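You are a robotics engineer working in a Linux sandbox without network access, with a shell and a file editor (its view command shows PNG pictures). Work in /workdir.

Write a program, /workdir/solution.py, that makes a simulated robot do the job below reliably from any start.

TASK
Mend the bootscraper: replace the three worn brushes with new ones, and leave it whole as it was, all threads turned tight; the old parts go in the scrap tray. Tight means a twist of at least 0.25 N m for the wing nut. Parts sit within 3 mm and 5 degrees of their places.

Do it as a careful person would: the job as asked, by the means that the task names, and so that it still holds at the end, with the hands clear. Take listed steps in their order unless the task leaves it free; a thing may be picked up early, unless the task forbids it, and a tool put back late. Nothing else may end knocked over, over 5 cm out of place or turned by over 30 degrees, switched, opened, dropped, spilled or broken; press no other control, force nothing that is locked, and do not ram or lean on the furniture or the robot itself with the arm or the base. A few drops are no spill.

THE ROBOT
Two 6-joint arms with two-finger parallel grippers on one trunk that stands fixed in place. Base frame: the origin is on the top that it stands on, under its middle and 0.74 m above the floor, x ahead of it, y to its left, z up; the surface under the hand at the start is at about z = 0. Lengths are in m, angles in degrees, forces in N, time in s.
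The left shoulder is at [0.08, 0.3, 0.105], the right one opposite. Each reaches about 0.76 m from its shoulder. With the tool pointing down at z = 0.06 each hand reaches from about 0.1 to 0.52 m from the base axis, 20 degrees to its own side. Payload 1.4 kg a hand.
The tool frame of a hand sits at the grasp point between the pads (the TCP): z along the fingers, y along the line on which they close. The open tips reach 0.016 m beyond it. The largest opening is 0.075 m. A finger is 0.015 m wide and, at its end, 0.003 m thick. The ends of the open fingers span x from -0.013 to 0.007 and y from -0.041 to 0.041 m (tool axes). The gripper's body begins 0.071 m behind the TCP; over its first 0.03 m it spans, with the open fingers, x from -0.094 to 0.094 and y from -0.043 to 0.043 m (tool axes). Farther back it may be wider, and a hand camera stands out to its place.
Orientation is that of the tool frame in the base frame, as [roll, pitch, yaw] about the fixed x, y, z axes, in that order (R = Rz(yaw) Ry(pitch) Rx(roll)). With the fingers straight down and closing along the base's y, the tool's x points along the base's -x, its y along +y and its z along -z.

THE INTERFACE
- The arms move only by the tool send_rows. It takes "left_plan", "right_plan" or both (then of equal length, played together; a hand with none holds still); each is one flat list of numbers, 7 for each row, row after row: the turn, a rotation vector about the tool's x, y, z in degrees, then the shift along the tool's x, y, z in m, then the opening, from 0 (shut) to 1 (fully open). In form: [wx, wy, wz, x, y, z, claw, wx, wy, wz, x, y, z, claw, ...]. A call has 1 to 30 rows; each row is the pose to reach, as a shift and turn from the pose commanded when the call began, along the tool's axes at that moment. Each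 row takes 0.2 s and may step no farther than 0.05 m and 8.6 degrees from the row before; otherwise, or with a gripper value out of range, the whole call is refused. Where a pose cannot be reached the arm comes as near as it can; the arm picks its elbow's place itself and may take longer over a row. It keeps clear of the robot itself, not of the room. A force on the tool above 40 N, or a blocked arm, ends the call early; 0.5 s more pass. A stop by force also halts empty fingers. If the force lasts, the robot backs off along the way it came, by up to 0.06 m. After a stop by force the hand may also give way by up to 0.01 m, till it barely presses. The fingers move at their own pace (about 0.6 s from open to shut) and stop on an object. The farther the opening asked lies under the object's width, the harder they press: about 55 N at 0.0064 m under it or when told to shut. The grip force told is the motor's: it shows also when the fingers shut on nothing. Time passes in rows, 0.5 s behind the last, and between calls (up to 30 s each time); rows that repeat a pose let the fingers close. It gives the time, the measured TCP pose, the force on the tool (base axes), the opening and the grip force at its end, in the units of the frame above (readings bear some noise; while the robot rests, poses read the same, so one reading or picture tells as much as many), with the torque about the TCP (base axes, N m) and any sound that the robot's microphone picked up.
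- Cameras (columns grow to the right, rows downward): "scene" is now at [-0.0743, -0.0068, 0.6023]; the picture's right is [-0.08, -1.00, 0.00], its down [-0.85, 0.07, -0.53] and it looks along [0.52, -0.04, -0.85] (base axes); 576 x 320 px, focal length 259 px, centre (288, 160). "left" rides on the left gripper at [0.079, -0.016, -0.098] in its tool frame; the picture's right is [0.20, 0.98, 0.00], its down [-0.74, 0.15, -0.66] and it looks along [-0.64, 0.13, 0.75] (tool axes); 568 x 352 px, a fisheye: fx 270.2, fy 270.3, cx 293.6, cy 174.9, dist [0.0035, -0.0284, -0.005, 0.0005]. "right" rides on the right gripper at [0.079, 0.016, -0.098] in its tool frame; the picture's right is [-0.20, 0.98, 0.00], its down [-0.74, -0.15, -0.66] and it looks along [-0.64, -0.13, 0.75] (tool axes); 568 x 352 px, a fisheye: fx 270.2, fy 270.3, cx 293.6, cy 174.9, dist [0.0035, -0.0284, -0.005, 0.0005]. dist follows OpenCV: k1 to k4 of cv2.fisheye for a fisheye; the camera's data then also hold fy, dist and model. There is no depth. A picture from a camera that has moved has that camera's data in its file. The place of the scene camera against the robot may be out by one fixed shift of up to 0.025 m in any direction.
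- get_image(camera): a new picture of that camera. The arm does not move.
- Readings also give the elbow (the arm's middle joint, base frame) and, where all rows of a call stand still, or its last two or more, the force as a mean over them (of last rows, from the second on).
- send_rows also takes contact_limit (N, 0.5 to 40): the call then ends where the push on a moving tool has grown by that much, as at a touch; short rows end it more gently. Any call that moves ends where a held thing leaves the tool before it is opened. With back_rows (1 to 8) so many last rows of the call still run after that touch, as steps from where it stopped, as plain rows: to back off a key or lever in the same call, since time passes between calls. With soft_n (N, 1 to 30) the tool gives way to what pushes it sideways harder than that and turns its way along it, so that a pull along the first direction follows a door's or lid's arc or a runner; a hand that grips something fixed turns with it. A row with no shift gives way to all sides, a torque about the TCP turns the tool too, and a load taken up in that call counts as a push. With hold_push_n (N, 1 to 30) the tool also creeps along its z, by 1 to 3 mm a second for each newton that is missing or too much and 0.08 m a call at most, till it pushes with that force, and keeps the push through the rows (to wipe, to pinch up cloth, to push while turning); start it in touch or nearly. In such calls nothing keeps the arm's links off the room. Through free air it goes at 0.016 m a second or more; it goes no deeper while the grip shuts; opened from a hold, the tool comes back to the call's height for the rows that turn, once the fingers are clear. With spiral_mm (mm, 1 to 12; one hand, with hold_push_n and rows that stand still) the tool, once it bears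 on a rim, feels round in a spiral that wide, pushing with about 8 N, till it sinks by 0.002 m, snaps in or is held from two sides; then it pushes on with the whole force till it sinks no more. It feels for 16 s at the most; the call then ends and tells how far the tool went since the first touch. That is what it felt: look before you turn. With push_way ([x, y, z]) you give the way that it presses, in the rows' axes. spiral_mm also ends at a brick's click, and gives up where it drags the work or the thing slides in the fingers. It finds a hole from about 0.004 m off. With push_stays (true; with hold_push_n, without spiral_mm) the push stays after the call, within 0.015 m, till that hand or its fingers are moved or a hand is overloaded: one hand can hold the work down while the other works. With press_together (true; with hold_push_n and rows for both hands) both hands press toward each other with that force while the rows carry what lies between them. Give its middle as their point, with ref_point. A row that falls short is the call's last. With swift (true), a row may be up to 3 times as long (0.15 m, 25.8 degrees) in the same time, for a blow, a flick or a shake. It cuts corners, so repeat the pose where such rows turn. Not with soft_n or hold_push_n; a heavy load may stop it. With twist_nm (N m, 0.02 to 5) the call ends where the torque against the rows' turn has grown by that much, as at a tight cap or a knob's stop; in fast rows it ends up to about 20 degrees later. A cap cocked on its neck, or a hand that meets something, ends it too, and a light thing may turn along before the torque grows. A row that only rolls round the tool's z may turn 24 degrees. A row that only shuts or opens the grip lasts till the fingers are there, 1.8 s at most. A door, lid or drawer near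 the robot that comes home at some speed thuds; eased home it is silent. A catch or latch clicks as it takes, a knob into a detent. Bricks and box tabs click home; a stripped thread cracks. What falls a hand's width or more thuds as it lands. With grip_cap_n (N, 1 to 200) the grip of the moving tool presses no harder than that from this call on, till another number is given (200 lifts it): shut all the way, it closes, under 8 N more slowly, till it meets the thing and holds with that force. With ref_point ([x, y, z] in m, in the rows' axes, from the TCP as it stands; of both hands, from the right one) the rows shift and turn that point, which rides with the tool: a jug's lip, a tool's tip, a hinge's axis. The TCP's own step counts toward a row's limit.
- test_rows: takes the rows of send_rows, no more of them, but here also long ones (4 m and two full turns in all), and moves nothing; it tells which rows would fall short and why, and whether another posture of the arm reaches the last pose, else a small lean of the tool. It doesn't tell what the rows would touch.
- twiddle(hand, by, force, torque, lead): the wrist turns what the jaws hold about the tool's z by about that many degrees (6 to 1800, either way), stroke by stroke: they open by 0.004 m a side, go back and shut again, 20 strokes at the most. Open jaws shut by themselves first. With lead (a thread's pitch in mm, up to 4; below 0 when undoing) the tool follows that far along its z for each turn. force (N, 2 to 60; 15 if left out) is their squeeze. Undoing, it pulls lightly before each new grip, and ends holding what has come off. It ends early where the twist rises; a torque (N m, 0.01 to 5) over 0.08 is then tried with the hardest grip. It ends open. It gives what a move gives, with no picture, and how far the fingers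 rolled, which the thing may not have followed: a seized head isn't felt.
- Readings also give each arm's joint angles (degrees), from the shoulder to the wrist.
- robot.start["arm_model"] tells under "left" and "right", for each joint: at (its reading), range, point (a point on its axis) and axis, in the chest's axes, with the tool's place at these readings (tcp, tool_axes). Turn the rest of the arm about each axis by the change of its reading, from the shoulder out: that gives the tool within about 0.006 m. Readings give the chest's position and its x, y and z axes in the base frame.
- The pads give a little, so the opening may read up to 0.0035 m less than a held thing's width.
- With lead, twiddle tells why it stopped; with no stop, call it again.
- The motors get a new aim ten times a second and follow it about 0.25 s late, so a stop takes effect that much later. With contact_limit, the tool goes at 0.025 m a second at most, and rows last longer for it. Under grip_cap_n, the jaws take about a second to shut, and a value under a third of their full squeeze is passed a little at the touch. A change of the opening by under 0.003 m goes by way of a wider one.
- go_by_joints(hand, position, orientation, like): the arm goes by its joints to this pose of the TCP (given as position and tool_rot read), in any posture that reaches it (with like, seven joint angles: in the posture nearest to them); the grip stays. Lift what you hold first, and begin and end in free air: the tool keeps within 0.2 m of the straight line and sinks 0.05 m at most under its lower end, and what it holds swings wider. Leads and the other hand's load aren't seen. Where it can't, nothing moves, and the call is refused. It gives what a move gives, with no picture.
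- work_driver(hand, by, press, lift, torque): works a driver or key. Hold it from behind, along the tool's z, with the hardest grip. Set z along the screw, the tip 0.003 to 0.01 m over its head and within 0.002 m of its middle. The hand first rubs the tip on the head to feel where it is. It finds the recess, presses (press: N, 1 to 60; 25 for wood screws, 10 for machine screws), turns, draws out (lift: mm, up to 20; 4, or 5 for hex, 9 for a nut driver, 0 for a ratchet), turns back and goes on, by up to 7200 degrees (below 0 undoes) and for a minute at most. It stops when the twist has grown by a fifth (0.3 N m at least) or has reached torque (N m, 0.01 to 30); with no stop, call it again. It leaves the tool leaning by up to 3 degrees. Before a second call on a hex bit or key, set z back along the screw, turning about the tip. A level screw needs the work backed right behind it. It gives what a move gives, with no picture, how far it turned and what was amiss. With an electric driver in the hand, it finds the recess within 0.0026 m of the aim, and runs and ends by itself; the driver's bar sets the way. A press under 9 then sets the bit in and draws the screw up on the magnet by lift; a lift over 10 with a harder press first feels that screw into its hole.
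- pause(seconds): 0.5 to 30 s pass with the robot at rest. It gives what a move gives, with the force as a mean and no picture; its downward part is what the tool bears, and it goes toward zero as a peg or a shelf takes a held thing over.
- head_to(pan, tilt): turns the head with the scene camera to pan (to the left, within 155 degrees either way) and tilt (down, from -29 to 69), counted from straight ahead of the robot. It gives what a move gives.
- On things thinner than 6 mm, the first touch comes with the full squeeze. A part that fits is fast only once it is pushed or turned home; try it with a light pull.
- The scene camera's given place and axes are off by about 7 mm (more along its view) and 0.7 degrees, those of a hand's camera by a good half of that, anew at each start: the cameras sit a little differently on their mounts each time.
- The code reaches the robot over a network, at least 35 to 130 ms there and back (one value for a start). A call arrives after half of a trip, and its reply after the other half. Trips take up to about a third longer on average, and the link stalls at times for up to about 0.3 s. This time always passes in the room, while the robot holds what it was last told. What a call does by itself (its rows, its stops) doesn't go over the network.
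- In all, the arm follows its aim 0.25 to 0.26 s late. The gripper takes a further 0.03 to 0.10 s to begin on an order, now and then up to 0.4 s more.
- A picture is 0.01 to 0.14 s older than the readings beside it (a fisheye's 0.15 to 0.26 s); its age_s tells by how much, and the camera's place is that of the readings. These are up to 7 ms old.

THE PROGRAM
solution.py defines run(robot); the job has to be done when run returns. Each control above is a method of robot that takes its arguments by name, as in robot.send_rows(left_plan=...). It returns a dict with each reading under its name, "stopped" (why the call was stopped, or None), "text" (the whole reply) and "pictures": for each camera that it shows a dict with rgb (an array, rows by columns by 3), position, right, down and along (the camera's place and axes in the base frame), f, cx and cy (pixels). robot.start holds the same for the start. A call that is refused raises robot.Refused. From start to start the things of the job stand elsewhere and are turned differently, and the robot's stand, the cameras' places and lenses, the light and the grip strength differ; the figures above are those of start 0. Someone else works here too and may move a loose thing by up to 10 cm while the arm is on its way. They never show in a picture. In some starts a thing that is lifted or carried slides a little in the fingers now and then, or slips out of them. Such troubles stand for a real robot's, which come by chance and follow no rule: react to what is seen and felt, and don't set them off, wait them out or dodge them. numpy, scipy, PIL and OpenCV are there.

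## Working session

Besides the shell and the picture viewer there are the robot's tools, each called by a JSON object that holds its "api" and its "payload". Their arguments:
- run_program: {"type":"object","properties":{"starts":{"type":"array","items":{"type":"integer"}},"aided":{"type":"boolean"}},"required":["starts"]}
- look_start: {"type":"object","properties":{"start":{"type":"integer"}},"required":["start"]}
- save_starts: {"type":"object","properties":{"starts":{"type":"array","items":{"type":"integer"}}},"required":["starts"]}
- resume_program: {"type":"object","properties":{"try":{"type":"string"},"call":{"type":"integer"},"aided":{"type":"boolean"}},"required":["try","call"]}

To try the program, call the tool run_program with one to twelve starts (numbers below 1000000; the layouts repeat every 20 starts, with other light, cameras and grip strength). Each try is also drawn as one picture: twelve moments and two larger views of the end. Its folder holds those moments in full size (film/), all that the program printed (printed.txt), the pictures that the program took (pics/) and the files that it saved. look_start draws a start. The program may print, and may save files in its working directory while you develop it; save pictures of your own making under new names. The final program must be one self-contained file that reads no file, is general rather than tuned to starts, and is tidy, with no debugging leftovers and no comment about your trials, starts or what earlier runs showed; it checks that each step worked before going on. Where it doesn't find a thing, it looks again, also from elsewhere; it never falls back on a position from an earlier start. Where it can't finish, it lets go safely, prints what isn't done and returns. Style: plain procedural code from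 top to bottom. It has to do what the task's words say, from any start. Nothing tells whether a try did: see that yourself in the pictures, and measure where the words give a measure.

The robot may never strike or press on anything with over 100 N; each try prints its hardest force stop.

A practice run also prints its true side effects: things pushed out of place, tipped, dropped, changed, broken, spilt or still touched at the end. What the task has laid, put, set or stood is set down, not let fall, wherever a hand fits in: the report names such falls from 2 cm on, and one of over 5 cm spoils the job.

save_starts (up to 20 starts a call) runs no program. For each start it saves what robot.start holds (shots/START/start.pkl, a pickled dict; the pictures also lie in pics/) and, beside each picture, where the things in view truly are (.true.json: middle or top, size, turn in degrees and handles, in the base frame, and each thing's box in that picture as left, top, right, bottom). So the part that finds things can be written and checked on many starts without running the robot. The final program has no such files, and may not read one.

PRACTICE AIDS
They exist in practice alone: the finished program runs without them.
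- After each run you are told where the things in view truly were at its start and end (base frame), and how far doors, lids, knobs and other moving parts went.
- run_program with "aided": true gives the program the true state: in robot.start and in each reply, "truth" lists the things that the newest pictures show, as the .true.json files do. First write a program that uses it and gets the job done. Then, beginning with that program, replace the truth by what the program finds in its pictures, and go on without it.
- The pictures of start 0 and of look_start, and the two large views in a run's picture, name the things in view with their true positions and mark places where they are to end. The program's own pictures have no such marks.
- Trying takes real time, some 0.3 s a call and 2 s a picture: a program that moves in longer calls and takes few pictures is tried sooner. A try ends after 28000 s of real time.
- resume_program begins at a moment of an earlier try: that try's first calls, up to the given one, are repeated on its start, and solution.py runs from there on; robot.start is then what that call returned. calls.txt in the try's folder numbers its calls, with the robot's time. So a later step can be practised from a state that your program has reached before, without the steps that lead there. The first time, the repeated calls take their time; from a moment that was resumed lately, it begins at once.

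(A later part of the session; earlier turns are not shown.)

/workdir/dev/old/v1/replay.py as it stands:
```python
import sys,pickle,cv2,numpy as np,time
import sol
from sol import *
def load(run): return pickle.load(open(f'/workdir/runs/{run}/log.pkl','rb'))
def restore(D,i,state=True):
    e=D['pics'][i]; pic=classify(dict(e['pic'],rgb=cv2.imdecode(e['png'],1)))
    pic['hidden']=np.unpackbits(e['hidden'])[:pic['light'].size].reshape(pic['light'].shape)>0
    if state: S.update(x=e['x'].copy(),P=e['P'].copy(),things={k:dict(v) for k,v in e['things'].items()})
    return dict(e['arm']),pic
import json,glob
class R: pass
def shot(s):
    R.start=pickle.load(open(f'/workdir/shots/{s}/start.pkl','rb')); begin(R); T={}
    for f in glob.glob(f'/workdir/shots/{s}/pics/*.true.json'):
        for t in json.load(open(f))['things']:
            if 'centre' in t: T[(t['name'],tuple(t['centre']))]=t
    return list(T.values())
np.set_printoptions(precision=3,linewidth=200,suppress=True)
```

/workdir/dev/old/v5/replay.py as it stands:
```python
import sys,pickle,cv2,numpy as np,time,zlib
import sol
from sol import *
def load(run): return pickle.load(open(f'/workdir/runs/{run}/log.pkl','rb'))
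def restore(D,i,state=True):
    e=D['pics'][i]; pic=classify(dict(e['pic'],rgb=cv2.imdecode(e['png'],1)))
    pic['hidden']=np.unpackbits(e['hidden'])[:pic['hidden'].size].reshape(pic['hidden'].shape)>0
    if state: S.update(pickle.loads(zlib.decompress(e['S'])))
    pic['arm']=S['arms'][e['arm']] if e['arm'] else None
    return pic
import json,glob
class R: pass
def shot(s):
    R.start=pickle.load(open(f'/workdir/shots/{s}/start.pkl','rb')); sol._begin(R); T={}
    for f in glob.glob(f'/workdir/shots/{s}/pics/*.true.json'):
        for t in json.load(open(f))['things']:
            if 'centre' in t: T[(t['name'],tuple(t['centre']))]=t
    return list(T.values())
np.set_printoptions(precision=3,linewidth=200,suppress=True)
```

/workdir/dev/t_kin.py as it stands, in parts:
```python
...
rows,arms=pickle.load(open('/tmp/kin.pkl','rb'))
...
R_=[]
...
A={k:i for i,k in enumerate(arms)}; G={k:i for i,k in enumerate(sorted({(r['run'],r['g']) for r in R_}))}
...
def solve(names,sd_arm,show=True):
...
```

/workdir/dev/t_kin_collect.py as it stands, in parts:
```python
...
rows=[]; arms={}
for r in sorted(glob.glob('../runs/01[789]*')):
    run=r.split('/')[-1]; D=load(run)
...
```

{"api": "run_program", "payload": {"starts": [104,112,115,119,105,107,101,102,103,113,108,110], "aided": true}}

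```text
start 104: the program ran to its end; ended at 1206 s after 807 calls; force stops 0; side effects: bb base is still touched; bb nut1 is still touched; picture: runs/020_start104/film.png
truly, at the start (base frame, m): green sole brush middle [0.244, 0.413, 0.019], turned 123.0 degrees; green sole brush middle [0.405, 0.352, 0.019], turned -87.0 degrees; green sole brush middle [0.552, 0.445, 0.019], turned 90.0 degrees; black side brush middle [0.385, 0.178, 0.054], turned 90.0 degrees; black side brush middle [0.385, 0.007, 0.054], turned -90.0 degrees; wing nut middle [0.385, 0.194, 0.097], turned -90.0 degrees; wing nut middle [0.385, -0.009, 0.097], turned -90.0 degrees; worn brush middle [0.323, 0.092, 0.027], turned -90.0 degrees; worn brush middle [0.385, 0.092, 0.027], turned -90.0 degrees; worn brush middle [0.447, 0.092, 0.027], turned -90.0 degrees; scrap top [0.395, -0.208, 0.004], turned -90.0 degrees; scrap tray middle [0.395, -0.208, 0.018], turned -90.0 degrees; bootscraper base middle [0.385, 0.092, 0.05], turned -90.0 degrees; leaflet middle [0.628, 0.105, 0.133], turned -92.0 degrees; drinks bottle middle [0.38, -0.698, 0.077], turned -90.0 degrees
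truly, at the end (base frame, m): green sole brush middle [0.447, 0.092, 0.027], turned 90.0 degrees; green sole brush middle [0.385, 0.092, 0.027], turned -90.0 degrees; green sole brush middle [0.324, 0.093, 0.027], turned 90.0 degrees; black side brush middle [0.384, 0.179, 0.054], turned 90.0 degrees; black side brush middle [0.385, 0.006, 0.054], turned -90.0 degrees; wing nut middle [0.385, 0.195, 0.097], turned -29.0 degrees; wing nut middle [0.379, 0.005, 0.098], turned -47.0 degrees; worn brush middle [0.39, -0.294, 0.023], turned 180.0 degrees; worn brush middle [0.394, -0.204, 0.023], turned -180.0 degrees; worn brush middle [0.395, -0.141, 0.023], turned 179.0 degrees; scrap top [0.395, -0.207, 0.004], turned -90.0 degrees; bootscraper base middle [0.385, 0.093, 0.05], turned -90.0 degrees; scrap tray middle [0.395, -0.207, 0.018], turned -90.0 degrees; leaflet middle [0.628, 0.105, 0.133], turned -92.0 degrees
Trying again: the left side brush slipped out of the fingers
Trying again: the tray was not at its place
Trying again: the tray was not at its place
Trying again: the fingers did not close on the hub of the right wing nut
Trying again: the fingers did not close on the hub of the right wing nut
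Trying again: the fingers missed the hub of the right wing nut
Trying again: the fingers did not close on the hub of the right wing nut
Trying again: the fingers missed the hub of the right wing nut
Trying again: the fingers did not close on the hub of the right wing nut
Trying again: the fingers missed the hub of the right wing nut
Trying again: the fingers did not close on the hub of the right wing nut
Trying again: the fingers did not close on the hub of the right wing nut
Trying again: the fingers missed the hub of the right wing nut
Trying again: the fingers did not close on the hub of the right wing nut
Trying again: the fingers missed the hub of the right wing nut

start 112: the program ran to its end; ended at 1198 s after 837 calls; force stops 0; side effects: none; picture: runs/020_start112/film.png
truly, at the start (base frame, m): green sole brush middle [0.276, 0.435, 0.019], turned 142.0 degrees; green sole brush middle [0.405, 0.388, 0.019], turned -91.0 degrees; green sole brush middle [0.529, 0.359, 0.019], turned 59.0 degrees; black side brush middle [0.385, 0.178, 0.054], turned 90.0 degrees; black side brush middle [0.385, 0.007, 0.054], turned -90.0 degrees; wing nut middle [0.385, 0.194, 0.097], turned -90.0 degrees; wing nut middle [0.385, -0.009, 0.097], turned -90.0 degrees; worn brush middle [0.323, 0.092, 0.027], turned -90.0 degrees; worn brush middle [0.385, 0.092, 0.027], turned -90.0 degrees; worn brush middle [0.447, 0.092, 0.027], turned -90.0 degrees; scrap top [0.395, -0.208, 0.004], turned -90.0 degrees; scrap tray middle [0.395, -0.208, 0.018], turned -90.0 degrees; bootscraper base middle [0.385, 0.092, 0.05], turned -90.0 degrees; leaflet middle [0.641, 0.016, 0.133], turned -88.0 degrees; drinks bottle middle [0.38, -0.698, 0.077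], turned -90.0 degrees
truly, at the end (base frame, m): green sole brush middle [0.447, 0.093, 0.027], turned 90.0 degrees; green sole brush middle [0.385, 0.093, 0.027], turned 90.0 degrees; green sole brush middle [0.323, 0.093, 0.027], turned -90.0 degrees; black side brush middle [0.385, 0.179, 0.054], turned 90.0 degrees; black side brush middle [0.384, 0.007, 0.054], turned -90.0 degrees; wing nut middle [0.385, 0.195, 0.097], turned -31.0 degrees; worn brush middle [0.398, -0.264, 0.023], turned -179.0 degrees; worn brush middle [0.399, -0.203, 0.023], turned -180.0 degrees; worn brush middle [0.394, -0.143, 0.023], turned 180.0 degrees; scrap top [0.395, -0.207, 0.004], turned -90.0 degrees; scrap tray middle [0.395, -0.207, 0.018], turned -90.0 degrees; table tennis ball middle [0.115, -0.688, 0.028], turned 90.0 degrees; drinks bottle middle [0.38, -0.698, 0.077], turned -90.0 degrees; bootscraper base middle [0.385, 0.093, 0.05], turned -90.0 degrees; kit caddy middle [0.28, -0.742, 0.023], turned -90.0 degrees; table tennis ball middle [0.115, -0.758, 0.028], turned 90.0 degrees
Trying again: the new brush 3 slipped out of the fingers
Trying again: the right side brush was not at its place
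Trying again: the fingers did not close on the hub of the right wing nut
Trying again: the fingers did not close on the hub of the right wing nut
Trying again: the fingers did not close on the hub of the right wing nut
Trying again: the fingers did not close on the hub of the right wing nut
Trying again: the fingers did not close on the hub of the right wing nut
Trying again: the fingers did not close on the hub of the right wing nut
Trying again: the fingers did not close on the hub of the right wing nut
Trying again: the right wing nut cannot be gripped on its stud
Stopped, because the right wing nut is nowhere to be seen. Not done: the right wing nut is not tightened.

start 115: the program ran to its end; ended at 1012 s after 649 calls; force stops 0; side effects: none; picture: runs/020_start115/film.png
truly, at the start (base frame, m): green sole brush middle [0.188, 0.234, 0.019], turned -75.0 degrees; green sole brush middle [0.358, 0.104, 0.019], turned 7.0 degrees; green sole brush middle [0.572, 0.198, 0.019], turned -43.0 degrees; black side brush middle [0.335, -0.022, 0.054], turned 90.0 degrees; black side brush middle [0.335, -0.193, 0.054], turned -90.0 degrees; wing nut middle [0.335, -0.006, 0.097], turned -90.0 degrees; wing nut middle [0.335, -0.209, 0.097], turned -90.0 degrees; worn brush middle [0.273, -0.108, 0.027], turned -90.0 degrees; worn brush middle [0.335, -0.108, 0.027], turned -90.0 degrees; worn brush middle [0.397, -0.108, 0.027], turned -90.0 degrees; scrap top [0.345, -0.408, 0.004], turned -90.0 degrees; scrap tray middle [0.345, -0.408, 0.018], turned -90.0 degrees; leaflet middle [0.576, -0.228, 0.133], turned -92.0 degrees; bootscraper base middle [0.335, -0.108, 0.05], turned -90.0 degrees
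truly, at the end (base frame, m): green sole brush middle [0.397, -0.107, 0.027], turned -90.0 degrees; green sole brush middle [0.335, -0.107, 0.027], turned 90.0 degrees; green sole brush middle [0.273, -0.107, 0.027], turned -90.0 degrees; black side brush middle [0.334, -0.021, 0.054], turned 90.0 degrees; black side brush middle [0.335, -0.193, 0.054], turned -89.0 degrees; wing nut middle [0.335, -0.006, 0.097], turned -145.0 degrees; wing nut middle [0.335, -0.21, 0.097], turned -174.0 degrees; worn brush middle [0.345, -0.465, 0.023], turned -180.0 degrees; worn brush middle [0.345, -0.402, 0.023], turned 180.0 degrees; worn brush middle [0.345, -0.341, 0.023], turned 180.0 degrees; scrap top [0.345, -0.407, 0.004], turned -90.0 degrees; scrap tray middle [0.345, -0.407, 0.018], turned -90.0 degrees; bootscraper base middle [0.335, -0.108, 0.05], turned -90.0 degrees; leaflet middle [0.576, -0.228, 0.133], turned -92.0 degrees
Trying again: the new brush 1 was not at its place
Done: the new brushes are in, both wing nuts are tight, and the worn brushes are in the tray.

start 119: the program ran to its end; ended at 1052 s after 677 calls; force stops 0; side effects: none; picture: runs/020_start119/film.png
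truly, at the start (base frame, m): green sole brush middle [0.183, 0.159, 0.019], turned 107.0 degrees; green sole brush middle [0.355, 0.212, 0.019], turned -68.0 degrees; green sole brush middle [0.532, 0.23, 0.019], turned -171.0 degrees; black side brush middle [0.335, -0.022, 0.054], turned 90.0 degrees; black side brush middle [0.335, -0.193, 0.054], turned -90.0 degrees; wing nut middle [0.335, -0.006, 0.097], turned -90.0 degrees; wing nut middle [0.335, -0.209, 0.097], turned -90.0 degrees; worn brush middle [0.273, -0.108, 0.027], turned -90.0 degrees; worn brush middle [0.335, -0.108, 0.027], turned -90.0 degrees; worn brush middle [0.397, -0.108, 0.027], turned -90.0 degrees; scrap top [0.345, -0.408, 0.004], turned -90.0 degrees; scrap tray middle [0.345, -0.408, 0.018], turned -90.0 degrees; bootscraper base middle [0.335, -0.108, 0.05], turned -90.0 degrees; leaflet middle [0.573, -0.125, 0.133], turned -88.0 degrees
truly, at the end (base frame, m): green sole brush middle [0.396, -0.107, 0.027], turned -90.0 degrees; green sole brush middle [0.335, -0.108, 0.027], turned -90.0 degrees; green sole brush middle [0.273, -0.108, 0.027], turned 90.0 degrees; black side brush middle [0.334, -0.021, 0.054], turned 90.0 degrees; black side brush middle [0.334, -0.194, 0.054], turned -90.0 degrees; wing nut middle [0.335, -0.006, 0.097], turned -144.0 degrees; wing nut middle [0.335, -0.21, 0.097], turned -174.0 degrees; worn brush middle [0.347, -0.464, 0.023], turned -179.0 degrees; worn brush middle [0.344, -0.404, 0.023], turned 180.0 degrees; worn brush middle [0.346, -0.341, 0.023], turned 180.0 degrees; scrap top [0.345, -0.408, 0.004], turned -90.0 degrees; scrap tray middle [0.345, -0.408, 0.018], turned -90.0 degrees; bootscraper base middle [0.335,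 -0.108, 0.05], turned -90.0 degrees
Trying again: the right side brush slipped out of the fingers
Done: the new brushes are in, both wing nuts are tight, and the worn brushes are in the tray.

start 105: the program ran to its end; ended at 960 s after 641 calls; force stops 0; side effects: none; picture: runs/020_start105/film.png
truly, at the start (base frame, m): green sole brush middle [0.157, 0.119, 0.019], turned -67.0 degrees; green sole brush middle [0.284, 0.233, 0.019], turned -85.0 degrees; green sole brush middle [0.467, 0.264, 0.019], turned -173.0 degrees; black side brush middle [0.335, 0.028, 0.054], turned 90.0 degrees; black side brush middle [0.335, -0.143, 0.054], turned -90.0 degrees; wing nut middle [0.335, 0.044, 0.097], turned -90.0 degrees; wing nut middle [0.335, -0.159, 0.097], turned -90.0 degrees; worn brush middle [0.273, -0.058, 0.027], turned -90.0 degrees; worn brush middle [0.335, -0.058, 0.027], turned -90.0 degrees; worn brush middle [0.397, -0.058, 0.027], turned -90.0 degrees; scrap top [0.345, -0.358, 0.004], turned -90.0 degrees; scrap tray middle [0.345, -0.358, 0.018], turned -90.0 degrees; bootscraper base middle [0.335, -0.058, 0.05], turned -90.0 degrees; leaflet middle [0.584, -0.049, 0.133], turned -93.0 degrees
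truly, at the end (base frame, m): green sole brush middle [0.397, -0.057, 0.027], turned -90.0 degrees; green sole brush middle [0.335, -0.058, 0.027], turned -90.0 degrees; green sole brush middle [0.273, -0.058, 0.027], turned 90.0 degrees; black side brush middle [0.334, 0.028, 0.054], turned 90.0 degrees; black side brush middle [0.335, -0.144, 0.054], turned -90.0 degrees; wing nut middle [0.335, 0.045, 0.097], turned -55.0 degrees; wing nut middle [0.335, -0.159, 0.097], turned -167.0 degrees; worn brush middle [0.345, -0.419, 0.023], turned -180.0 degrees; worn brush middle [0.344, -0.356, 0.023], turned 180.0 degrees; worn brush middle [0.346, -0.292, 0.023], turned 180.0 degrees; scrap top [0.345, -0.358, 0.004], turned -90.0 degrees; scrap tray middle [0.345, -0.358, 0.018], turned -90.0 degrees; bootscraper base middle [0.335, -0.057, 0.05], turned -90.0 degrees; drinks bottle middle [0.33, -0.848, 0.077], turned -90.0 degrees; table tennis ball middle [0.065, -0.838, 0.028], turned 90.0 degrees
Done: the new brushes are in, both wing nuts are tight, and the worn brushes are in the tray.

start 107: the program ran to its end; ended at 1007 s after 662 calls; force stops 0; side effects: none; picture: runs/020_start107/film.png
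truly, at the start (base frame, m): green sole brush middle [0.239, 0.203, 0.019], turned 104.0 degrees; green sole brush middle [0.358, 0.253, 0.019], turned -91.0 degrees; green sole brush middle [0.466, 0.332, 0.019], turned 92.0 degrees; black side brush middle [0.335, 0.028, 0.054], turned 90.0 degrees; black side brush middle [0.335, -0.143, 0.054], turned -90.0 degrees; wing nut middle [0.335, 0.044, 0.097], turned -90.0 degrees; wing nut middle [0.335, -0.159, 0.097], turned -90.0 degrees; worn brush middle [0.273, -0.058, 0.027], turned -90.0 degrees; worn brush middle [0.335, -0.058, 0.027], turned -90.0 degrees; worn brush middle [0.397, -0.058, 0.027], turned -90.0 degrees; scrap top [0.345, -0.358, 0.004], turned -90.0 degrees; scrap tray middle [0.345, -0.358, 0.018], turned -90.0 degrees; bootscraper base middle [0.335, -0.058, 0.05], turned -90.0 degrees; leaflet middle [0.59, -0.045, 0.133], turned -92.0 degrees
truly, at the end (base frame, m): green sole brush middle [0.397, -0.057, 0.027], turned 90.0 degrees; green sole brush middle [0.335, -0.058, 0.027], turned -90.0 degrees; green sole brush middle [0.273, -0.058, 0.027], turned 90.0 degrees; black side brush middle [0.336, 0.029, 0.054], turned 90.0 degrees; black side brush middle [0.334, -0.144, 0.054], turned -90.0 degrees; wing nut middle [0.335, 0.044, 0.097], turned -60.0 degrees; wing nut middle [0.335, -0.16, 0.097], turned -164.0 degrees; worn brush middle [0.345, -0.417, 0.023], turned -179.0 degrees; worn brush middle [0.344, -0.356, 0.023], turned 180.0 degrees; worn brush middle [0.346, -0.291, 0.023], turned -180.0 degrees; scrap top [0.345, -0.357, 0.004], turned -90.0 degrees; scrap tray middle [0.345, -0.357, 0.018], turned -90.0 degrees; bootscraper base middle [0.335, -0.058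, 0.05], turned -90.0 degrees; drinks bottle middle [0.33, -0.848, 0.077], turned -90.0 degrees; table tennis ball middle [0.065, -0.838, 0.028], turned 90.0 degrees
Trying again: the tray was not at its place
Done: the new brushes are in, both wing nuts are tight, and the worn brushes are in the tray.

start 101: the program ran to its end; ended at 1067 s after 675 calls; force stops 0; side effects: none; picture: runs/020_start101/film.png
truly, at the start (base frame, m): green sole brush middle [0.21, 0.168, 0.019], turned 160.0 degrees; green sole brush middle [0.374, 0.199, 0.019], turned -98.0 degrees; green sole brush middle [0.578, 0.259, 0.019], turned -163.0 degrees; black side brush middle [0.385, -0.022, 0.054], turned 90.0 degrees; black side brush middle [0.385, -0.193, 0.054], turned -90.0 degrees; wing nut middle [0.385, -0.006, 0.097], turned -90.0 degrees; wing nut middle [0.385, -0.209, 0.097], turned -90.0 degrees; worn brush middle [0.323, -0.108, 0.027], turned -90.0 degrees; worn brush middle [0.385, -0.108, 0.027], turned -90.0 degrees; worn brush middle [0.447, -0.108, 0.027], turned -90.0 degrees; scrap top [0.395, -0.408, 0.004], turned -90.0 degrees; scrap tray middle [0.395, -0.408, 0.018], turned -90.0 degrees; bootscraper base middle [0.385, -0.108, 0.05], turned -90.0 degrees; leaflet middle [0.639, -0.126, 0.133], turned -88.0 degrees
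truly, at the end (base frame, m): green sole brush middle [0.447, -0.107, 0.027], turned 90.0 degrees; green sole brush middle [0.385, -0.107, 0.027], turned 90.0 degrees; green sole brush middle [0.323, -0.108, 0.027], turned 90.0 degrees; black side brush middle [0.384, -0.021, 0.054], turned 90.0 degrees; black side brush middle [0.386, -0.194, 0.054], turned -90.0 degrees; wing nut middle [0.385, -0.006, 0.097], turned -151.0 degrees; wing nut middle [0.385, -0.21, 0.097], turned -179.0 degrees; worn brush middle [0.397, -0.465, 0.023], turned -179.0 degrees; worn brush middle [0.394, -0.404, 0.023], turned -180.0 degrees; worn brush middle [0.393, -0.341, 0.023], turned 180.0 degrees; scrap top [0.395, -0.407, 0.004], turned -90.0 degrees; scrap tray middle [0.395, -0.407, 0.018], turned -90.0 degrees; bootscraper base middle [0.385, -0.108, 0.05], turned -90.0 degrees
Trying again: the right side brush was not at its place
Done: the new brushes are in, both wing nuts are tight, and the worn brushes are in the tray.

start 102: the program ran to its end; ended at 1027 s after 690 calls; force stops 0; side effects: none; picture: runs/020_start102/film.png
truly, at the start (base frame, m): green sole brush middle [0.251, 0.257, 0.019], turned -167.0 degrees; green sole brush middle [0.418, 0.327, 0.019], turned -93.0 degrees; green sole brush middle [0.485, 0.283, 0.019], turned -89.0 degrees; black side brush middle [0.385, 0.078, 0.054], turned 90.0 degrees; black side brush middle [0.385, -0.093, 0.054], turned -90.0 degrees; wing nut middle [0.385, 0.094, 0.097], turned -90.0 degrees; wing nut middle [0.385, -0.109, 0.097], turned -90.0 degrees; worn brush middle [0.323, -0.008, 0.027], turned -90.0 degrees; worn brush middle [0.385, -0.008, 0.027], turned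 -90.0 degrees; worn brush middle [0.447, -0.008, 0.027], turned -90.0 degrees; scrap top [0.395, -0.308, 0.004], turned -90.0 degrees; scrap tray middle [0.395, -0.308, 0.018], turned -90.0 degrees; bootscraper base middle [0.385, -0.008, 0.05], turned -90.0 degrees; leaflet middle [0.631, -0.003, 0.133], turned -93.0 degrees
truly, at the end (base frame, m): green sole brush middle [0.447, -0.008, 0.027], turned 90.0 degrees; green sole brush middle [0.385, -0.008, 0.027], turned 90.0 degrees; green sole brush middle [0.323, -0.008, 0.027], turned -90.0 degrees; black side brush middle [0.385, 0.079, 0.054], turned 90.0 degrees; black side brush middle [0.385, -0.093, 0.054], turned -90.0 degrees; wing nut middle [0.385, 0.095, 0.097], turned -46.0 degrees; wing nut middle [0.385, -0.109, 0.097], turned -163.0 degrees; worn brush middle [0.396, -0.366, 0.023], turned -180.0 degrees; worn brush middle [0.395, -0.304, 0.023], turned 180.0 degrees; worn brush middle [0.395, -0.242, 0.023], turned 180.0 degrees; scrap top [0.395, -0.308, 0.004], turned -90.0 degrees; scrap tray middle [0.395, -0.308, 0.018], turned -90.0 degrees; table tennis ball middle [0.115, -0.788, 0.028], turned 90.0 degrees; drinks bottle middle [0.38, -0.798, 0.077], turned -90.0 degrees; kit caddy middle [0.28, -0.842, 0.023], turned -90.0 degrees; table tennis ball middle [0.115, -0.858, 0.028], turned 90.0 degrees
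Trying again: the left wing nut was not at its place
Done: the new brushes are in, both wing nuts are tight, and the worn brushes are in the tray.

start 103: the program ran to its end; ended at 880 s after 577 calls; force stops 0; side effects: none; picture: runs/020_start103/film.png
truly, at the start (base frame, m): green sole brush middle [0.134, 0.447, 0.019], turned 106.0 degrees; green sole brush middle [0.359, 0.46, 0.019], turned -93.0 degrees; green sole brush middle [0.516, 0.563, 0.019], turned 129.0 degrees; black side brush middle [0.385, 0.278, 0.054], turned 90.0 degrees; black side brush middle [0.385, 0.107, 0.054], turned -90.0 degrees; wing nut middle [0.385, 0.294, 0.097], turned -90.0 degrees; wing nut middle [0.385, 0.091, 0.097], turned -90.0 degrees; worn brush middle [0.323, 0.192, 0.027], turned -90.0 degrees; worn brush middle [0.385, 0.192, 0.027], turned -90.0 degrees; worn brush middle [0.447, 0.192, 0.027], turned -90.0 degrees; scrap top [0.395, -0.108, 0.004], turned -90.0 degrees; bootscraper base middle [0.385, 0.192, 0.05], turned -90.0 degrees; scrap tray middle [0.395, -0.108, 0.018], turned -90.0 degrees; leaflet middle [0.639, 0.189, 0.133], turned -92.0 degrees; drinks bottle middle [0.38, -0.598, 0.077], turned -90.0 degrees; kit caddy middle [0.28, -0.642, 0.023], turned -90.0 degrees
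truly, at the end (base frame, m): green sole brush middle [0.447, 0.193, 0.027], turned -90.0 degrees; green sole brush middle [0.384, 0.193, 0.027], turned -90.0 degrees; green sole brush middle [0.323, 0.193, 0.027], turned -90.0 degrees; black side brush middle [0.385, 0.279, 0.054], turned 90.0 degrees; black side brush middle [0.221, 0.499, 0.032], turned -1.0 degrees; wing nut middle [0.193, 0.365, 0.011], turned -152.0 degrees; wing nut middle [0.192, 0.186, 0.011], turned -8.0 degrees; worn brush middle [0.399, -0.172, 0.023], turned -178.0 degrees; worn brush middle [0.392, -0.105, 0.023], turned 1.0 degrees; worn brush middle [0.395, -0.048, 0.023], turned 180.0 degrees; scrap top [0.395, -0.107, 0.004], turned -90.0 degrees; scrap tray middle [0.395, -0.107, 0.018], turned -90.0 degrees; table tennis ball middle [0.115, -0.588, 0.028], turned 90.0 degrees; bootscraper base middle [0.385, 0.193, 0.05], turned -90.0 degrees; drinks bottle middle [0.38, -0.598, 0.077], turned -90.0 degrees; kit caddy middle [0.28, -0.642, 0.023], turned -90.0 degrees
Trying again: the new brush 3 was not at its place
Trying again: the new brush 2 has shifted in the fingers
Trying again: the left wing nut was not at its place
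Trying again: the left wing nut slipped out of the fingers
Trying again: no hand can take hold of the left wing nut
Trying again: no hand can take hold of the left wing nut
Stopped, because no hand can take hold of the left wing nut where it lies. Not done: the right side brush is not on the base; the left wing nut is not tightened; the right wing nut is not tightened.

start 113: the program ran to its end; ended at 1068 s after 678 calls; force stops 0; side effects: none; picture: runs/020_start113/film.png
truly, at the start (base frame, m): green sole brush middle [0.146, 0.113, 0.019], turned -61.0 degrees; green sole brush middle [0.42, 0.172, 0.019], turned 80.0 degrees; green sole brush middle [0.644, 0.198, 0.019], turned -62.0 degrees; black side brush middle [0.385, -0.022, 0.054], turned 90.0 degrees; black side brush middle [0.385, -0.193, 0.054], turned -90.0 degrees; wing nut middle [0.385, -0.006, 0.097], turned -90.0 degrees; wing nut middle [0.385, -0.209, 0.097], turned -90.0 degrees; worn brush middle [0.323, -0.108, 0.027], turned -90.0 degrees; worn brush middle [0.385, -0.108, 0.027], turned -90.0 degrees; worn brush middle [0.447, -0.108, 0.027], turned -90.0 degrees; scrap top [0.395, -0.408, 0.004], turned -90.0 degrees; scrap tray middle [0.395, -0.408, 0.018], turned -90.0 degrees; bootscraper base middle [0.385, -0.108, 0.05], turned -90.0 degrees; leaflet middle [0.64, -0.129, 0.133], turned -91.0 degrees
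truly, at the end (base frame, m): green sole brush middle [0.447, -0.107, 0.027], turned -90.0 degrees; green sole brush middle [0.384, -0.107, 0.027], turned 90.0 degrees; green sole brush middle [0.323, -0.108, 0.027], turned -90.0 degrees; black side brush middle [0.384, -0.022, 0.054], turned 90.0 degrees; black side brush middle [0.384, -0.194, 0.054], turned -90.0 degrees; wing nut middle [0.385, -0.006, 0.097], turned -152.0 degrees; wing nut middle [0.385, -0.21, 0.097], turned -175.0 degrees; worn brush middle [0.399, -0.463, 0.023], turned -180.0 degrees; worn brush middle [0.395, -0.405, 0.023], turned 180.0 degrees; worn brush middle [0.395, -0.34, 0.023], turned -180.0 degrees; scrap top [0.395, -0.408, 0.004], turned -90.0 degrees; scrap tray middle [0.395, -0.408, 0.018], turned -90.0 degrees; bootscraper base middle [0.385, -0.108, 0.05], turned -90.0 degrees
Trying again: the new brush 3 did not go down into its place
Done: the new brushes are in, both wing nuts are tight, and the worn brushes are in the tray.

start 108: the program ran to its end; ended at 998 s after 657 calls; force stops 0; side effects: none; picture: runs/020_start108/film.png
truly, at the start (base frame, m): green sole brush middle [0.164, 0.496, 0.019], turned 64.0 degrees; green sole brush middle [0.327, 0.456, 0.019], turned -101.0 degrees; green sole brush middle [0.452, 0.489, 0.019], turned -85.0 degrees; black side brush middle [0.385, 0.278, 0.054], turned 90.0 degrees; black side brush middle [0.385, 0.107, 0.054], turned -90.0 degrees; wing nut middle [0.385, 0.294, 0.097], turned -90.0 degrees; wing nut middle [0.385, 0.091, 0.097], turned -90.0 degrees; worn brush middle [0.323, 0.192, 0.027], turned -90.0 degrees; worn brush middle [0.385, 0.192, 0.027], turned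 -90.0 degrees; worn brush middle [0.447, 0.192, 0.027], turned -90.0 degrees; scrap top [0.395, -0.108, 0.004], turned -90.0 degrees; bootscraper base middle [0.385, 0.192, 0.05], turned -90.0 degrees; scrap tray middle [0.395, -0.108, 0.018], turned -90.0 degrees; leaflet middle [0.627, 0.269, 0.133], turned -91.0 degrees; drinks bottle middle [0.38, -0.598, 0.077], turned -90.0 degrees; kit caddy middle [0.28, -0.642, 0.023], turned -90.0 degrees
truly, at the end (base frame, m): green sole brush middle [0.446, 0.193, 0.027], turned 90.0 degrees; green sole brush middle [0.385, 0.192, 0.027], turned 90.0 degrees; green sole brush middle [0.323, 0.192, 0.027], turned 90.0 degrees; black side brush middle [0.385, 0.278, 0.054], turned 90.0 degrees; black side brush middle [0.386, 0.106, 0.054], turned -90.0 degrees; wing nut middle [0.385, 0.295, 0.097], turned -12.0 degrees; wing nut middle [0.385, 0.091, 0.097], turned -50.0 degrees; worn brush middle [0.386, -0.17, 0.023], turned -180.0 degrees; worn brush middle [0.393, -0.105, 0.023], turned 0.0 degrees; worn brush middle [0.395, -0.042, 0.023], turned 0.0 degrees; scrap top [0.395, -0.108, 0.004], turned -90.0 degrees; scrap tray middle [0.395, -0.108, 0.018], turned -90.0 degrees; table tennis ball middle [0.115, -0.588, 0.028], turned 90.0 degrees; bootscraper base middle [0.385, 0.193, 0.05], turned -90.0 degrees; drinks bottle middle [0.38, -0.598, 0.077], turned -90.0 degrees; kit caddy middle [0.28, -0.642, 0.023], turned -90.0 degrees
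Trying again: the right arm was held up on its way
Trying again: the worn brush 1 was not at its place
Trying again: the tray was not at its place
Done: the new brushes are in, both wing nuts are tight, and the worn brushes are in the tray.

start 110: the program ran to its end; ended at 1020 s after 648 calls; force stops 0; side effects: none; picture: runs/020_start110/film.png
truly, at the start (base frame, m): green sole brush middle [0.325, 0.164, 0.019], turned -93.0 degrees; green sole brush middle [0.429, 0.221, 0.019], turned -76.0 degrees; green sole brush middle [0.144, 0.126, 0.019], turned 106.0 degrees; black side brush middle [0.385, -0.022, 0.054], turned 90.0 degrees; black side brush middle [0.385, -0.193, 0.054], turned -90.0 degrees; wing nut middle [0.385, -0.006, 0.097], turned -90.0 degrees; wing nut middle [0.385, -0.209, 0.097], turned -90.0 degrees; worn brush middle [0.323, -0.108, 0.027], turned -90.0 degrees; worn brush middle [0.385, -0.108, 0.027], turned -90.0 degrees; worn brush middle [0.447, -0.108, 0.027], turned -90.0 degrees; scrap top [0.395, -0.408, 0.004], turned -90.0 degrees; scrap tray middle [0.395, -0.408, 0.018], turned -90.0 degrees; bootscraper base middle [0.385, -0.108, 0.05], turned -90.0 degrees; leaflet middle [0.632, -0.072, 0.133], turned -93.0 degrees
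truly, at the end (base frame, m): green sole brush middle [0.384, -0.107, 0.027], turned -90.0 degrees; green sole brush middle [0.323, -0.108, 0.027], turned -90.0 degrees; green sole brush middle [0.447, -0.107, 0.027], turned 90.0 degrees; black side brush middle [0.386, -0.022, 0.054], turned 89.0 degrees; black side brush middle [0.386, -0.193, 0.054], turned -90.0 degrees; wing nut middle [0.385, -0.006, 0.097], turned -151.0 degrees; wing nut middle [0.385, -0.21, 0.097], turned -177.0 degrees; worn brush middle [0.395, -0.466, 0.023], turned -180.0 degrees; worn brush middle [0.394, -0.404, 0.023], turned 179.0 degrees; worn brush middle [0.395, -0.341, 0.023], turned -180.0 degrees; scrap top [0.395, -0.408, 0.004], turned -90.0 degrees; scrap tray middle [0.395, -0.408, 0.018], turned -90.0 degrees; bootscraper base middle [0.385, -0.108, 0.05], turned -90.0 degrees
Done: the new brushes are in, both wing nuts are tight, and the worn brushes are in the tray.
```

```bash
cd /workdir/dev; for r in 104 112; do awk '/put_on_nut \(.right/{f=1} f' ../runs/020_start$r/log.txt | sed 's/lag \[[^]]*\]//; s/  */ /g; s/base \[.*//' | grep -E "GRIP|spots|TRUE|TROUBLE|cap_n|PHOTO|INSPECT|sunk|short|fit" | head -42 | cut -c1-140; echo; done
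```

```text
GRIP right wing nut right [-0.004 0. 0.02 ] lean 15 0
PHOTO 82 right
 spots [('0.93', array([ 196., -194., 0.]), -86)]
 fit 1.00 surprise 0.0 [0. 0. 0.] [0. 0. 0.]
 TRUE right wing nut [ 198. -189. 11.] -86.0 0 est-true [-2.2 -5. 0. ] 0.0 
t870 c590 r [ 197. -197.5 17.9] yaw 94.0 z [-1.4 14.8] F [1.4 0.6 0.3] Mz 0.04 gap 15.3 52.5 {'grip_cap_n': 200} 
 TRUE right wing nut [ 198. -189. 11.] -85.0 0 est-true [-1.3 -4.9 0. ] -1.0 
 TRUE right wing nut [ 198. -188. 24.] -84.0 0 est-true [-0.4 -5.4 0.1] -1.9 
PHOTO 83 right
 fit 0.90 surprise 2.1 [0.3 0.3 0.2] [ 0.1 -0.2 -0.2]
PHOTO 84 right
 fit 0.87 surprise 3.1 [0.7 0.5 1. ] [ 0.2 -0.1 0.1]
 TRUE right wing nut [390. -3. 120.] -117.0 0 est-true [-6.5 -5.9 6. ] -1.4 
 TRUE right wing nut [389. -4. 110.] -116.0 0 est-true [-5.9 -5.4 6.3] -2.1 
 sunk -5.3
 TRUE right wing nut [386. -2. 110.] -116.0 0 est-true [-6. -5.5 6.5] -2.0 
 sunk -5.4
 TRUE right wing nut [389. -4. 110.] -116.0 1 est-true [-5.2 -6.6 6.7] -1.9 
 sunk -5.4
 TRUE right wing nut [387. -5. 110.] -116.0 1 est-true [-5.1 -6.4 6.6] -1.9 
 sunk -5.3
 TRUE right wing nut [391. -2. 111.] -116.0 1 est-true [-5.5 -5.9 5.3] -2.3 
 sunk -2.2
 TRUE right wing nut [392. -6. 110.] -116.0 2 est-true [-5.5 -6.7 6.6] -2.0 
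 sunk -5.6
 TRUE right wing nut [389. -4. 110.] -116.0 2 est-true [-6.5 -6.3 6.3] -2.0 
 sunk -5.1
 TRUE right wing nut [390. -3. 110.] -116.0 3 est-true [-5. -6.2 5.4] -2.1 
 sunk -5.3
 TRUE right wing nut [389. -1. 110.] -116.0 2 est-true [-5.7 -6.2 6.4] -2.1 
 sunk -5.0
 TRUE right wing nut [387. -8. 110.] -116.0 3 est-true [-4.8 -6.4 6.2] -2.1 
 sunk -4.9
 TRUE right wing nut [389. -7. 110.] -116.0 3 est-true [-5.7 -6.2 6. ] -2.1 
 sunk -5.3
 TRUE right wing nut [388. -9. 110.] -116.0 3 est-true [-5.6 -5.4 6.2] -2.5 
 sunk -5.2
 TRUE right wing nut [394. 0. 109.] -115.0 3 est-true [-6.3 -6.1 5.8] -3.2 
 sunk 2.0
 TRUE right wing nut [397. 3. 99.] -115.0 2 est-true [-6.7 -6.7 5.3] -3.1 
 short -0.8
t916 c639 r [389.6 -6. 110.4] yaw 62.1 z [ 8.4 14.2] F [-0.1 -0.2 0.7] Mz 0.0 gap 28.9 0.1 {'grip_cap_n': 200} 

GRIP right wing nut right [-0.004 0. 0.02 ] lean 15 0
PHOTO 80 right
 spots [('0.81', array([ 197., -195., 0.]), 70)]
 fit 1.00 surprise 0.0 [0. 0. 0.] [ 0. -0. -0.]
 TRUE right wing nut [ 200. -191. 11.] -110.0 0 est-true [-2.8 -4.1 0. ] 0.0 
t920 c622 r [ 195.5 -198.4 19. ] yaw 70.0 z [ 4.7 13.9] F [ 0.1 -0.8 -0.3] Mz -0.03 gap 14.6 60.3 {'grip_cap_n': 200} 
 TRUE right wing nut [ 201. -189. 11.] -98.0 1 est-true [-4.3 -5.9 0. ] -11.9 
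 TRUE right wing nut [ 201. -189. 23.] -98.0 1 est-true [-4.1 -6.1 -0.4] -12.0 
PHOTO 81 right
 fit 0.92 surprise 1.2 [-0.2 0.4 0.1] [ 0.1 -0.1 -0.1]
PHOTO 82 right
 fit 0.88 surprise 1.4 [-0.3 0.3 0.5] [0.2 0. 0.1]
 TRUE right wing nut [391. -4. 120.] -105.0 1 est-true [-6.9 -7.5 5. ] -13.3 
 TRUE right wing nut [389. -4. 110.] -106.0 1 est-true [-6. -7.8 5.1] -12.5 
 sunk -3.5
 TRUE right wing nut [388. -4. 110.] -106.0 1 est-true [-6.2 -7.9 4.8] -12.3 
 sunk -4.2
 TRUE right wing nut [386. -3. 110.] -105.0 2 est-true [-5.6 -7.8 4.5] -13.1 
 sunk -4.1
 TRUE right wing nut [387. -4. 110.] -105.0 1 est-true [-6.3 -8.1 4.9] -13.1 
 sunk -3.9
 TRUE right wing nut [394. 0. 108.] -106.0 1 est-true [-6. -7.8 4.9] -12.4 
 sunk 7.8
 TRUE right wing nut [393. -1. 97.] -106.0 1 est-true [-6.1 -7.8 4.6] -12.4 
 short -3.5
t945 c647 r [385.4 -12.1 106. ] yaw 61.6 z [ 7.1 12.9] F [-0.7 -0.3 0.6] Mz 0.01 gap 28.2 0.1 {'grip_cap_n': 200} 
 TRUE right wing nut [393. -1. 97.] -106.0 0 est-true [-10.7 -8.2 8. ] -12.0 
 TRUE right wing nut [393. -1. 97.] -106.0 0 est-true [-10.7 -8.2 8. ] -12.0 
PHOTO 83 right
 fit 0.90 surprise 1.4 [0.6 0.6 0.3] [ 0.1 -0. -0. ]
PHOTO 84 right
 fit 0.97 surprise 2.9 [ 0. -0. 0.6] [ 0.2 -0. 0.1]
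t961 c657 r [383.5 -12. 109.9] yaw 62.0 z [4.3 8.5] F [-2.7 -3.7 -1.7] Mz -0.02 gap 9.9 60.0 {'grip_cap_n': 200} 
TROUBLE the fingers did not close on the hub of the right wing nut
t962 c658 r [382.5 -11.7 108.5] yaw 62.2 z [3.9 8.6] F [-2.9 -3. -0.7] Mz -0.06 gap 52.4 0.1 {'grip_cap_n': 200} 
PHOTO 85 right
 fit 0.92 surprise 0.7 [0.3 0.3 0.2] [ 0.1 0. -0.1]
PHOTO 86 right
 fit 0.98 surprise 1.4 [ 0.1 -0.3 0.3] [ 0.1 -0.2 0. ]
t980 c669 r [383.5 -10.2 110.7] yaw 122.6 z [-3.5 10.1] F [0.5 1.3 2.2] Mz 0.05 gap 9.9 59.8 {'grip_cap_n': 200} 
TROUBLE the fingers did not close on the hub of the right wing nut
t982 c670 r [383.3 -10.4 110.3] yaw 122.7 z [-3.5 10.1] F [ 0.7 -0.3 1.2] Mz -0.02 gap 51.8 0.0 {'grip_cap_n': 200} 
```

```bash
cd /workdir/dev; sed -i "s#'../runs/01\[789\]\*'#'../runs/0[12][7890]*'#" t_kin_collect.py; ls -d ../runs/0[12][7890]* | cut -c9-11 | uniq -c; sed -i "s#for r in sorted(glob.glob(.*#for r in sorted(glob.glob('../runs/01[789]*')+glob.glob('../runs/02*')):#" t_kin_collect.py; python3 t_kin_collect.py | head -1; cat > t_kin2.py <<'E'
exec(open('t_kin.py').read().split("sd=np.r_[.8,.8,.8")[0])
sd=np.r_[.6,.3,.35,3,2.5,3.5,[.03]*3,.005,.006]
X,e=solve(['tilty','q1'],sd)
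for nm in (['q1 sag'],['q2 sag'],['q1 sag','q2 sag'],['q1 load'],['q3 sag','q4 sag'],['q0 scale'],['z r2'],['out r'],['z z'],['q2'],['q3']): solve(['tilty','q1']+nm,sd,False)
X,e=solve(['tilty','q1'],sd,False)
for k in A:
    if k[0][-3:] in ('t84','t92','104','112'):
        a=arms[k]; x=X[A[k]]; print(k,sum((r['run'],r['arm'])==k for r in R_),x[:6].round(2),x[9:].round(3),'filter', a['x'][:6].round(2), a['x'][15:17].round(3))
for run in '020_start104','020_start112':
    for r,ee in zip(R_,e):
        if r['run']==run and r['arm']=='right': print(r['kind'],r['g'],round(r['t']),(1000*r['c']).round(),(1000*ee).round(1),(1000*(r['tool'][:3,3]-r['c'])).round(1))
E
python3 t_kin2.py
```

```text
      4 010
      8 017
     12 018
     12 019
     12 020
4332 88
2044
median abs mm [0.21 0.23 0.25] rms [0.32 0.35 0.44] {'tilty': -1.79, 'q1': 1.02}
left 13 mean [-0.129 -0.092 -0.059 -0.999  0.099  1.129 -0.002 -0.    -0.002  0.001  0.002] sd [0.438 0.122 0.133 2.691 2.127 2.857 0.011 0.006 0.004 0.004 0.005]
right 27 mean [ 0.033  0.041 -0.044  0.749  0.252 -0.245  0.005  0.001 -0.005 -0.    -0.001] sd [0.475 0.143 0.202 2.496 1.759 1.323 0.009 0.003 0.003 0.004 0.004]
median abs mm [0.21 0.23 0.24] rms [0.32 0.35 0.44] {'tilty': -1.75, 'q1': 0.56, 'q1 sag': 0.04}
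median abs mm [0.21 0.23 0.25] rms [0.32 0.35 0.44] {'tilty': -1.79, 'q1': 1.03, 'q2 sag': -0.02}
median abs mm [0.21 0.23 0.24] rms [0.32 0.35 0.44] {'tilty': -1.74, 'q1': 0.44, 'q1 sag': 0.05, 'q2 sag': 0.03}
median abs mm [0.21 0.23 0.24] rms [0.32 0.35 0.44] {'tilty': -1.8, 'q1': 0.97, 'q1 load': 0.11}
median abs mm [0.21 0.23 0.25] rms [0.32 0.35 0.44] {'tilty': -1.81, 'q1': 1.03, 'q3 sag': 0.72, 'q4 sag': 1.51}
median abs mm [0.21 0.23 0.25] rms [0.32 0.35 0.45] {'tilty': -1.79, 'q1': 1.02, 'q0 scale': 0.04}
median abs mm [0.21 0.23 0.23] rms [0.32 0.35 0.44] {'tilty': -1.67, 'q1': 1.0, 'z r2': -0.26}
median abs mm [0.21 0.23 0.25] rms [0.32 0.35 0.44] {'tilty': -1.79, 'q1': 1.02, 'out r': -0.04}
median abs mm [0.21 0.23 0.24] rms [0.32 0.35 0.44] {'tilty': -1.69, 'q1': 0.98, 'z z': 0.29}
median abs mm [0.21 0.23 0.25] rms [0.32 0.35 0.44] {'tilty': -1.79, 'q1': 1.04, 'q2': -0.12}
median abs mm [0.21 0.23 0.25] rms [0.32 0.35 0.44] {'tilty': -1.79, 'q1': 1.02, 'q3': 0.4}
median abs mm [0.21 0.23 0.25] rms [0.32 0.35 0.44] {'tilty': -1.79, 'q1': 1.02}
('019_start84', 'left') 21 [ 0.51 -0.03  0.07 -1.02  2.03  0.37] [-0.003 -0.   ] filter [ 0.4   0.56 -0.42 -0.91  1.43  0.82] [-0.004 -0.013]
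('019_start84', 'right') 20 [ 0.22  0.04 -0.07  1.33  1.23 -0.18] [-0.001  0.   ] filter [ 0.48  0.08 -0.5   2.9   0.73 -1.75] [ 0.005 -0.014]
('019_start92', 'left') 27 [-0.49 -0.09 -0.09 -3.5  -1.49 -0.57] [ 0.002 -0.   ] filter [-0.49  0.92 -0.27 -3.28 -2.16 -0.98] [-0.    -0.022]
('019_start92', 'right') 17 [ 0.17  0.02 -0.03 -2.15  0.51  0.01] [-0.001  0.   ] filter [ 0.33  0.11 -0.73 -0.82  0.61 -0.73] [ 0.006 -0.013]
('020_start104', 'left') 20 [ 0.46 -0.05 -0.04 -0.95  2.1   1.35] [ 0.001 -0.   ] filter [ 0.29  0.87 -0.65 -0.63  1.53  0.77] [-0.003 -0.016]
('020_start104', 'right') 33 [-0.06 -0.02 -0.07  1.92  0.26 -1.1 ] [-0.001 -0.002] filter [ 0.08 -0.12 -0.03  2.9   0.22 -2.13] [ 0.003 -0.021]
('020_start112', 'left') 31 [-0.53 -0.06 -0.15 -3.5  -1.63 -0.04] [0.002 0.001] filter [-0.64  1.2  -0.66 -3.48 -2.07 -1.54] [-0.001 -0.021]
('020_start112', 'right') 16 [-0.1  -0.16  0.06 -2.14 -0.58 -1.15] [ 0.002 -0.002] filter [-0.16  0.1   0.08 -1.18  0.18 -0.29] [ 0.008 -0.023]
wing 3 151 [387.  -9. 130.] [-0.1  0.1 -0.3] [0.1 0.6 9.6]
wing 3 155 [ 201. -185.   29.] [ 0.1 -0.2  0.3] [-3.6  1.2  8.5]
worn 15 408 [324.  94.  59.] [-0.3  0.1  0.3] [-2.9 -3.4  1. ]
worn 15 412 [ 358. -261.   78.] [-0.3 -0.2 -0.1] [-6.3 -3.1  0.9]
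worn 15 415 [ 394. -264.   69.] [ 0.5 -0.6 -0. ] [-3.5 -0.2 -1.4]
worn 15 415 [ 393. -264.   60.] [-0.2  0.4 -0.1] [-2.8 -1.1 -1.3]
worn 17 436 [385.  93.  57.] [ 1.1 -0.8  0.3] [-1.1 -4.8  1.4]
worn 17 437 [343.  95.  57.] [-0.5  0.6 -1.2] [ 0.1 -5.8  2.8]
worn 17 441 [ 354. -202.   80.] [-0.2  0.  -0.1] [-5.7 -1.3 -0.8]
worn 17 444 [ 395. -203.   72.] [0.4 0.3 0. ] [-6.8  0.1 -3.4]
worn 17 445 [ 393. -204.   62.] [-0.1  0.2  0.8] [-6.2  0.2 -4.1]
worn 23 499 [ 356. -140.   76.] [-0.5  0.   0.6] [-7.  -0.5  1.4]
worn 23 502 [ 314. -142.   77.] [ 0.7 -0.4 -0.6] [-8.3 -0.2  1.8]
worn 23 511 [ 356. -138.   75.] [ 0.7 -0.1  0.5] [-8.1 -0.3  1.5]
worn 23 515 [ 316. -139.   78.] [-0.1 -0.5  0.3] [-7.5 -0.1  1. ]
worn 23 524 [ 355. -139.   74.] [-0.5  1.1 -0.1] [-7.  -1.5  2.1]
worn 23 526 [ 396. -140.   65.] [-0.8  0.2 -0.5] [-6.6 -0.4  3.2]
worn 23 527 [ 396. -141.   55.] [ 0.4 -0.1 -0.2] [-7.6  0.1  2.9]
wing 39 871 [ 198. -188.   24.] [-0.1  0.3 -0.4] [-0.1 -9.   7. ]
wing 39 874 [370. -38. 144.] [ 0.2 -0.4  0. ] [-7.5 -9.2 11.8]
wing 39 877 [390.  -3. 120.] [ 0.7 -0.1 -0.7] [-8.  -9.2 13.6]
wing 39 881 [387.  -5. 115.] [-0.2 -0.2  0.1] [-7.  -8.8 12.6]
wing 39 884 [384.  -3. 115.] [-0.3 -0.4  0.5] [-6.8 -8.7 12.3]
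wing 39 886 [388.  -5. 115.] [0.6 0.2 0.1] [-7.7 -9.3 12.6]
wing 39 889 [386.  -7. 115.] [-0.  -0.3  0.2] [-7.1 -8.8 12.4]
wing 39 892 [390.  -3. 116.] [ 0.1 -0.5  0.1] [-7.3 -8.6 12.7]
wing 39 894 [390.  -7. 114.] [-0.3  0.1 -0.4] [-6.8 -9.1 13.2]
wing 39 897 [386.  -5. 116.] [-0.3  0.   0.1] [-6.8 -9.1 12.6]
wing 39 900 [391.  -3. 116.] [0.3 0.4 0.4] [-7.4 -9.5 12.4]
wing 39 903 [387.  -3. 116.] [-0.1 -0.3  0.5] [-7.1 -8.8 12.3]
wing 39 906 [386.  -9. 114.] [-0.3  0.5  0.1] [-6.8 -9.5 12.6]
wing 39 908 [389. -10. 115.] [-0.4  0.9 -0.3] [ -6.8 -10.   13. ]
wing 39 911 [385.  -9. 114.] [ 0.1 -0.2 -0.6] [-7.2 -8.9 13.2]
wing 3 172 [ 205. -188.   31.] [ 0.1 -0.  -0. ] [-5.4  4.5  7.2]
worn 13 392 [322.  91.  57.] [-0.2  0.4 -0.7] [ -3.7 -22.   -0.3]
worn 13 396 [ 364. -269.   79.] [ 0.2 -0.6  0. ] [-31.7   0.8  -2.6]
worn 13 399 [ 398. -264.   68.] [-0.4  0.   0.2] [-28.5  -0.8  -1.7]
worn 13 400 [ 398. -264.   57.] [-0.   0.4  0.4] [-29.   -1.2  -1.7]
worn 15 419 [386.  92.  52.] [ 0.6 -0.6  1.1] [ -3.5 -21.3   0.4]
worn 15 420 [345.  93.  52.] [-0.4  0.2  0.3] [ -2.5 -21.6   1.1]
worn 15 424 [ 358. -204.   75.] [ 0.4 -0.4 -0.6] [-28.   -0.1   1.9]
worn 15 427 [ 394. -205.   67.] [-0.1  0.4 -0.7] [-25.1   0.   -0.7]
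worn 15 428 [ 392. -205.   58.] [-0.1  0.1  0. ] [-24.9   0.4  -1.4]
worn 21 484 [ 357. -145.   74.] [ 0.1  0.1 -0.4] [-8.5  0.5 -1.1]
worn 21 487 [ 396. -142.   65.] [-0.3  0.2 -0.1] [-8.  -0.4 -1. ]
worn 21 488 [ 395. -143.   56.] [ 0.3 -0.3  0.5] [-8.4  0.2 -1.5]
wing 39 921 [ 201. -189.   23.] [-0.1 -0.1  0.1] [-5.4 -9.7  7.6]
wing 39 925 [371. -37. 138.] [-0.1  0.1  0.4] [ -8.2 -10.8  11.7]
wing 39 928 [391.  -4. 120.] [ 0.2 -0.  -0.6] [ -8.7 -10.6  13.3]
```

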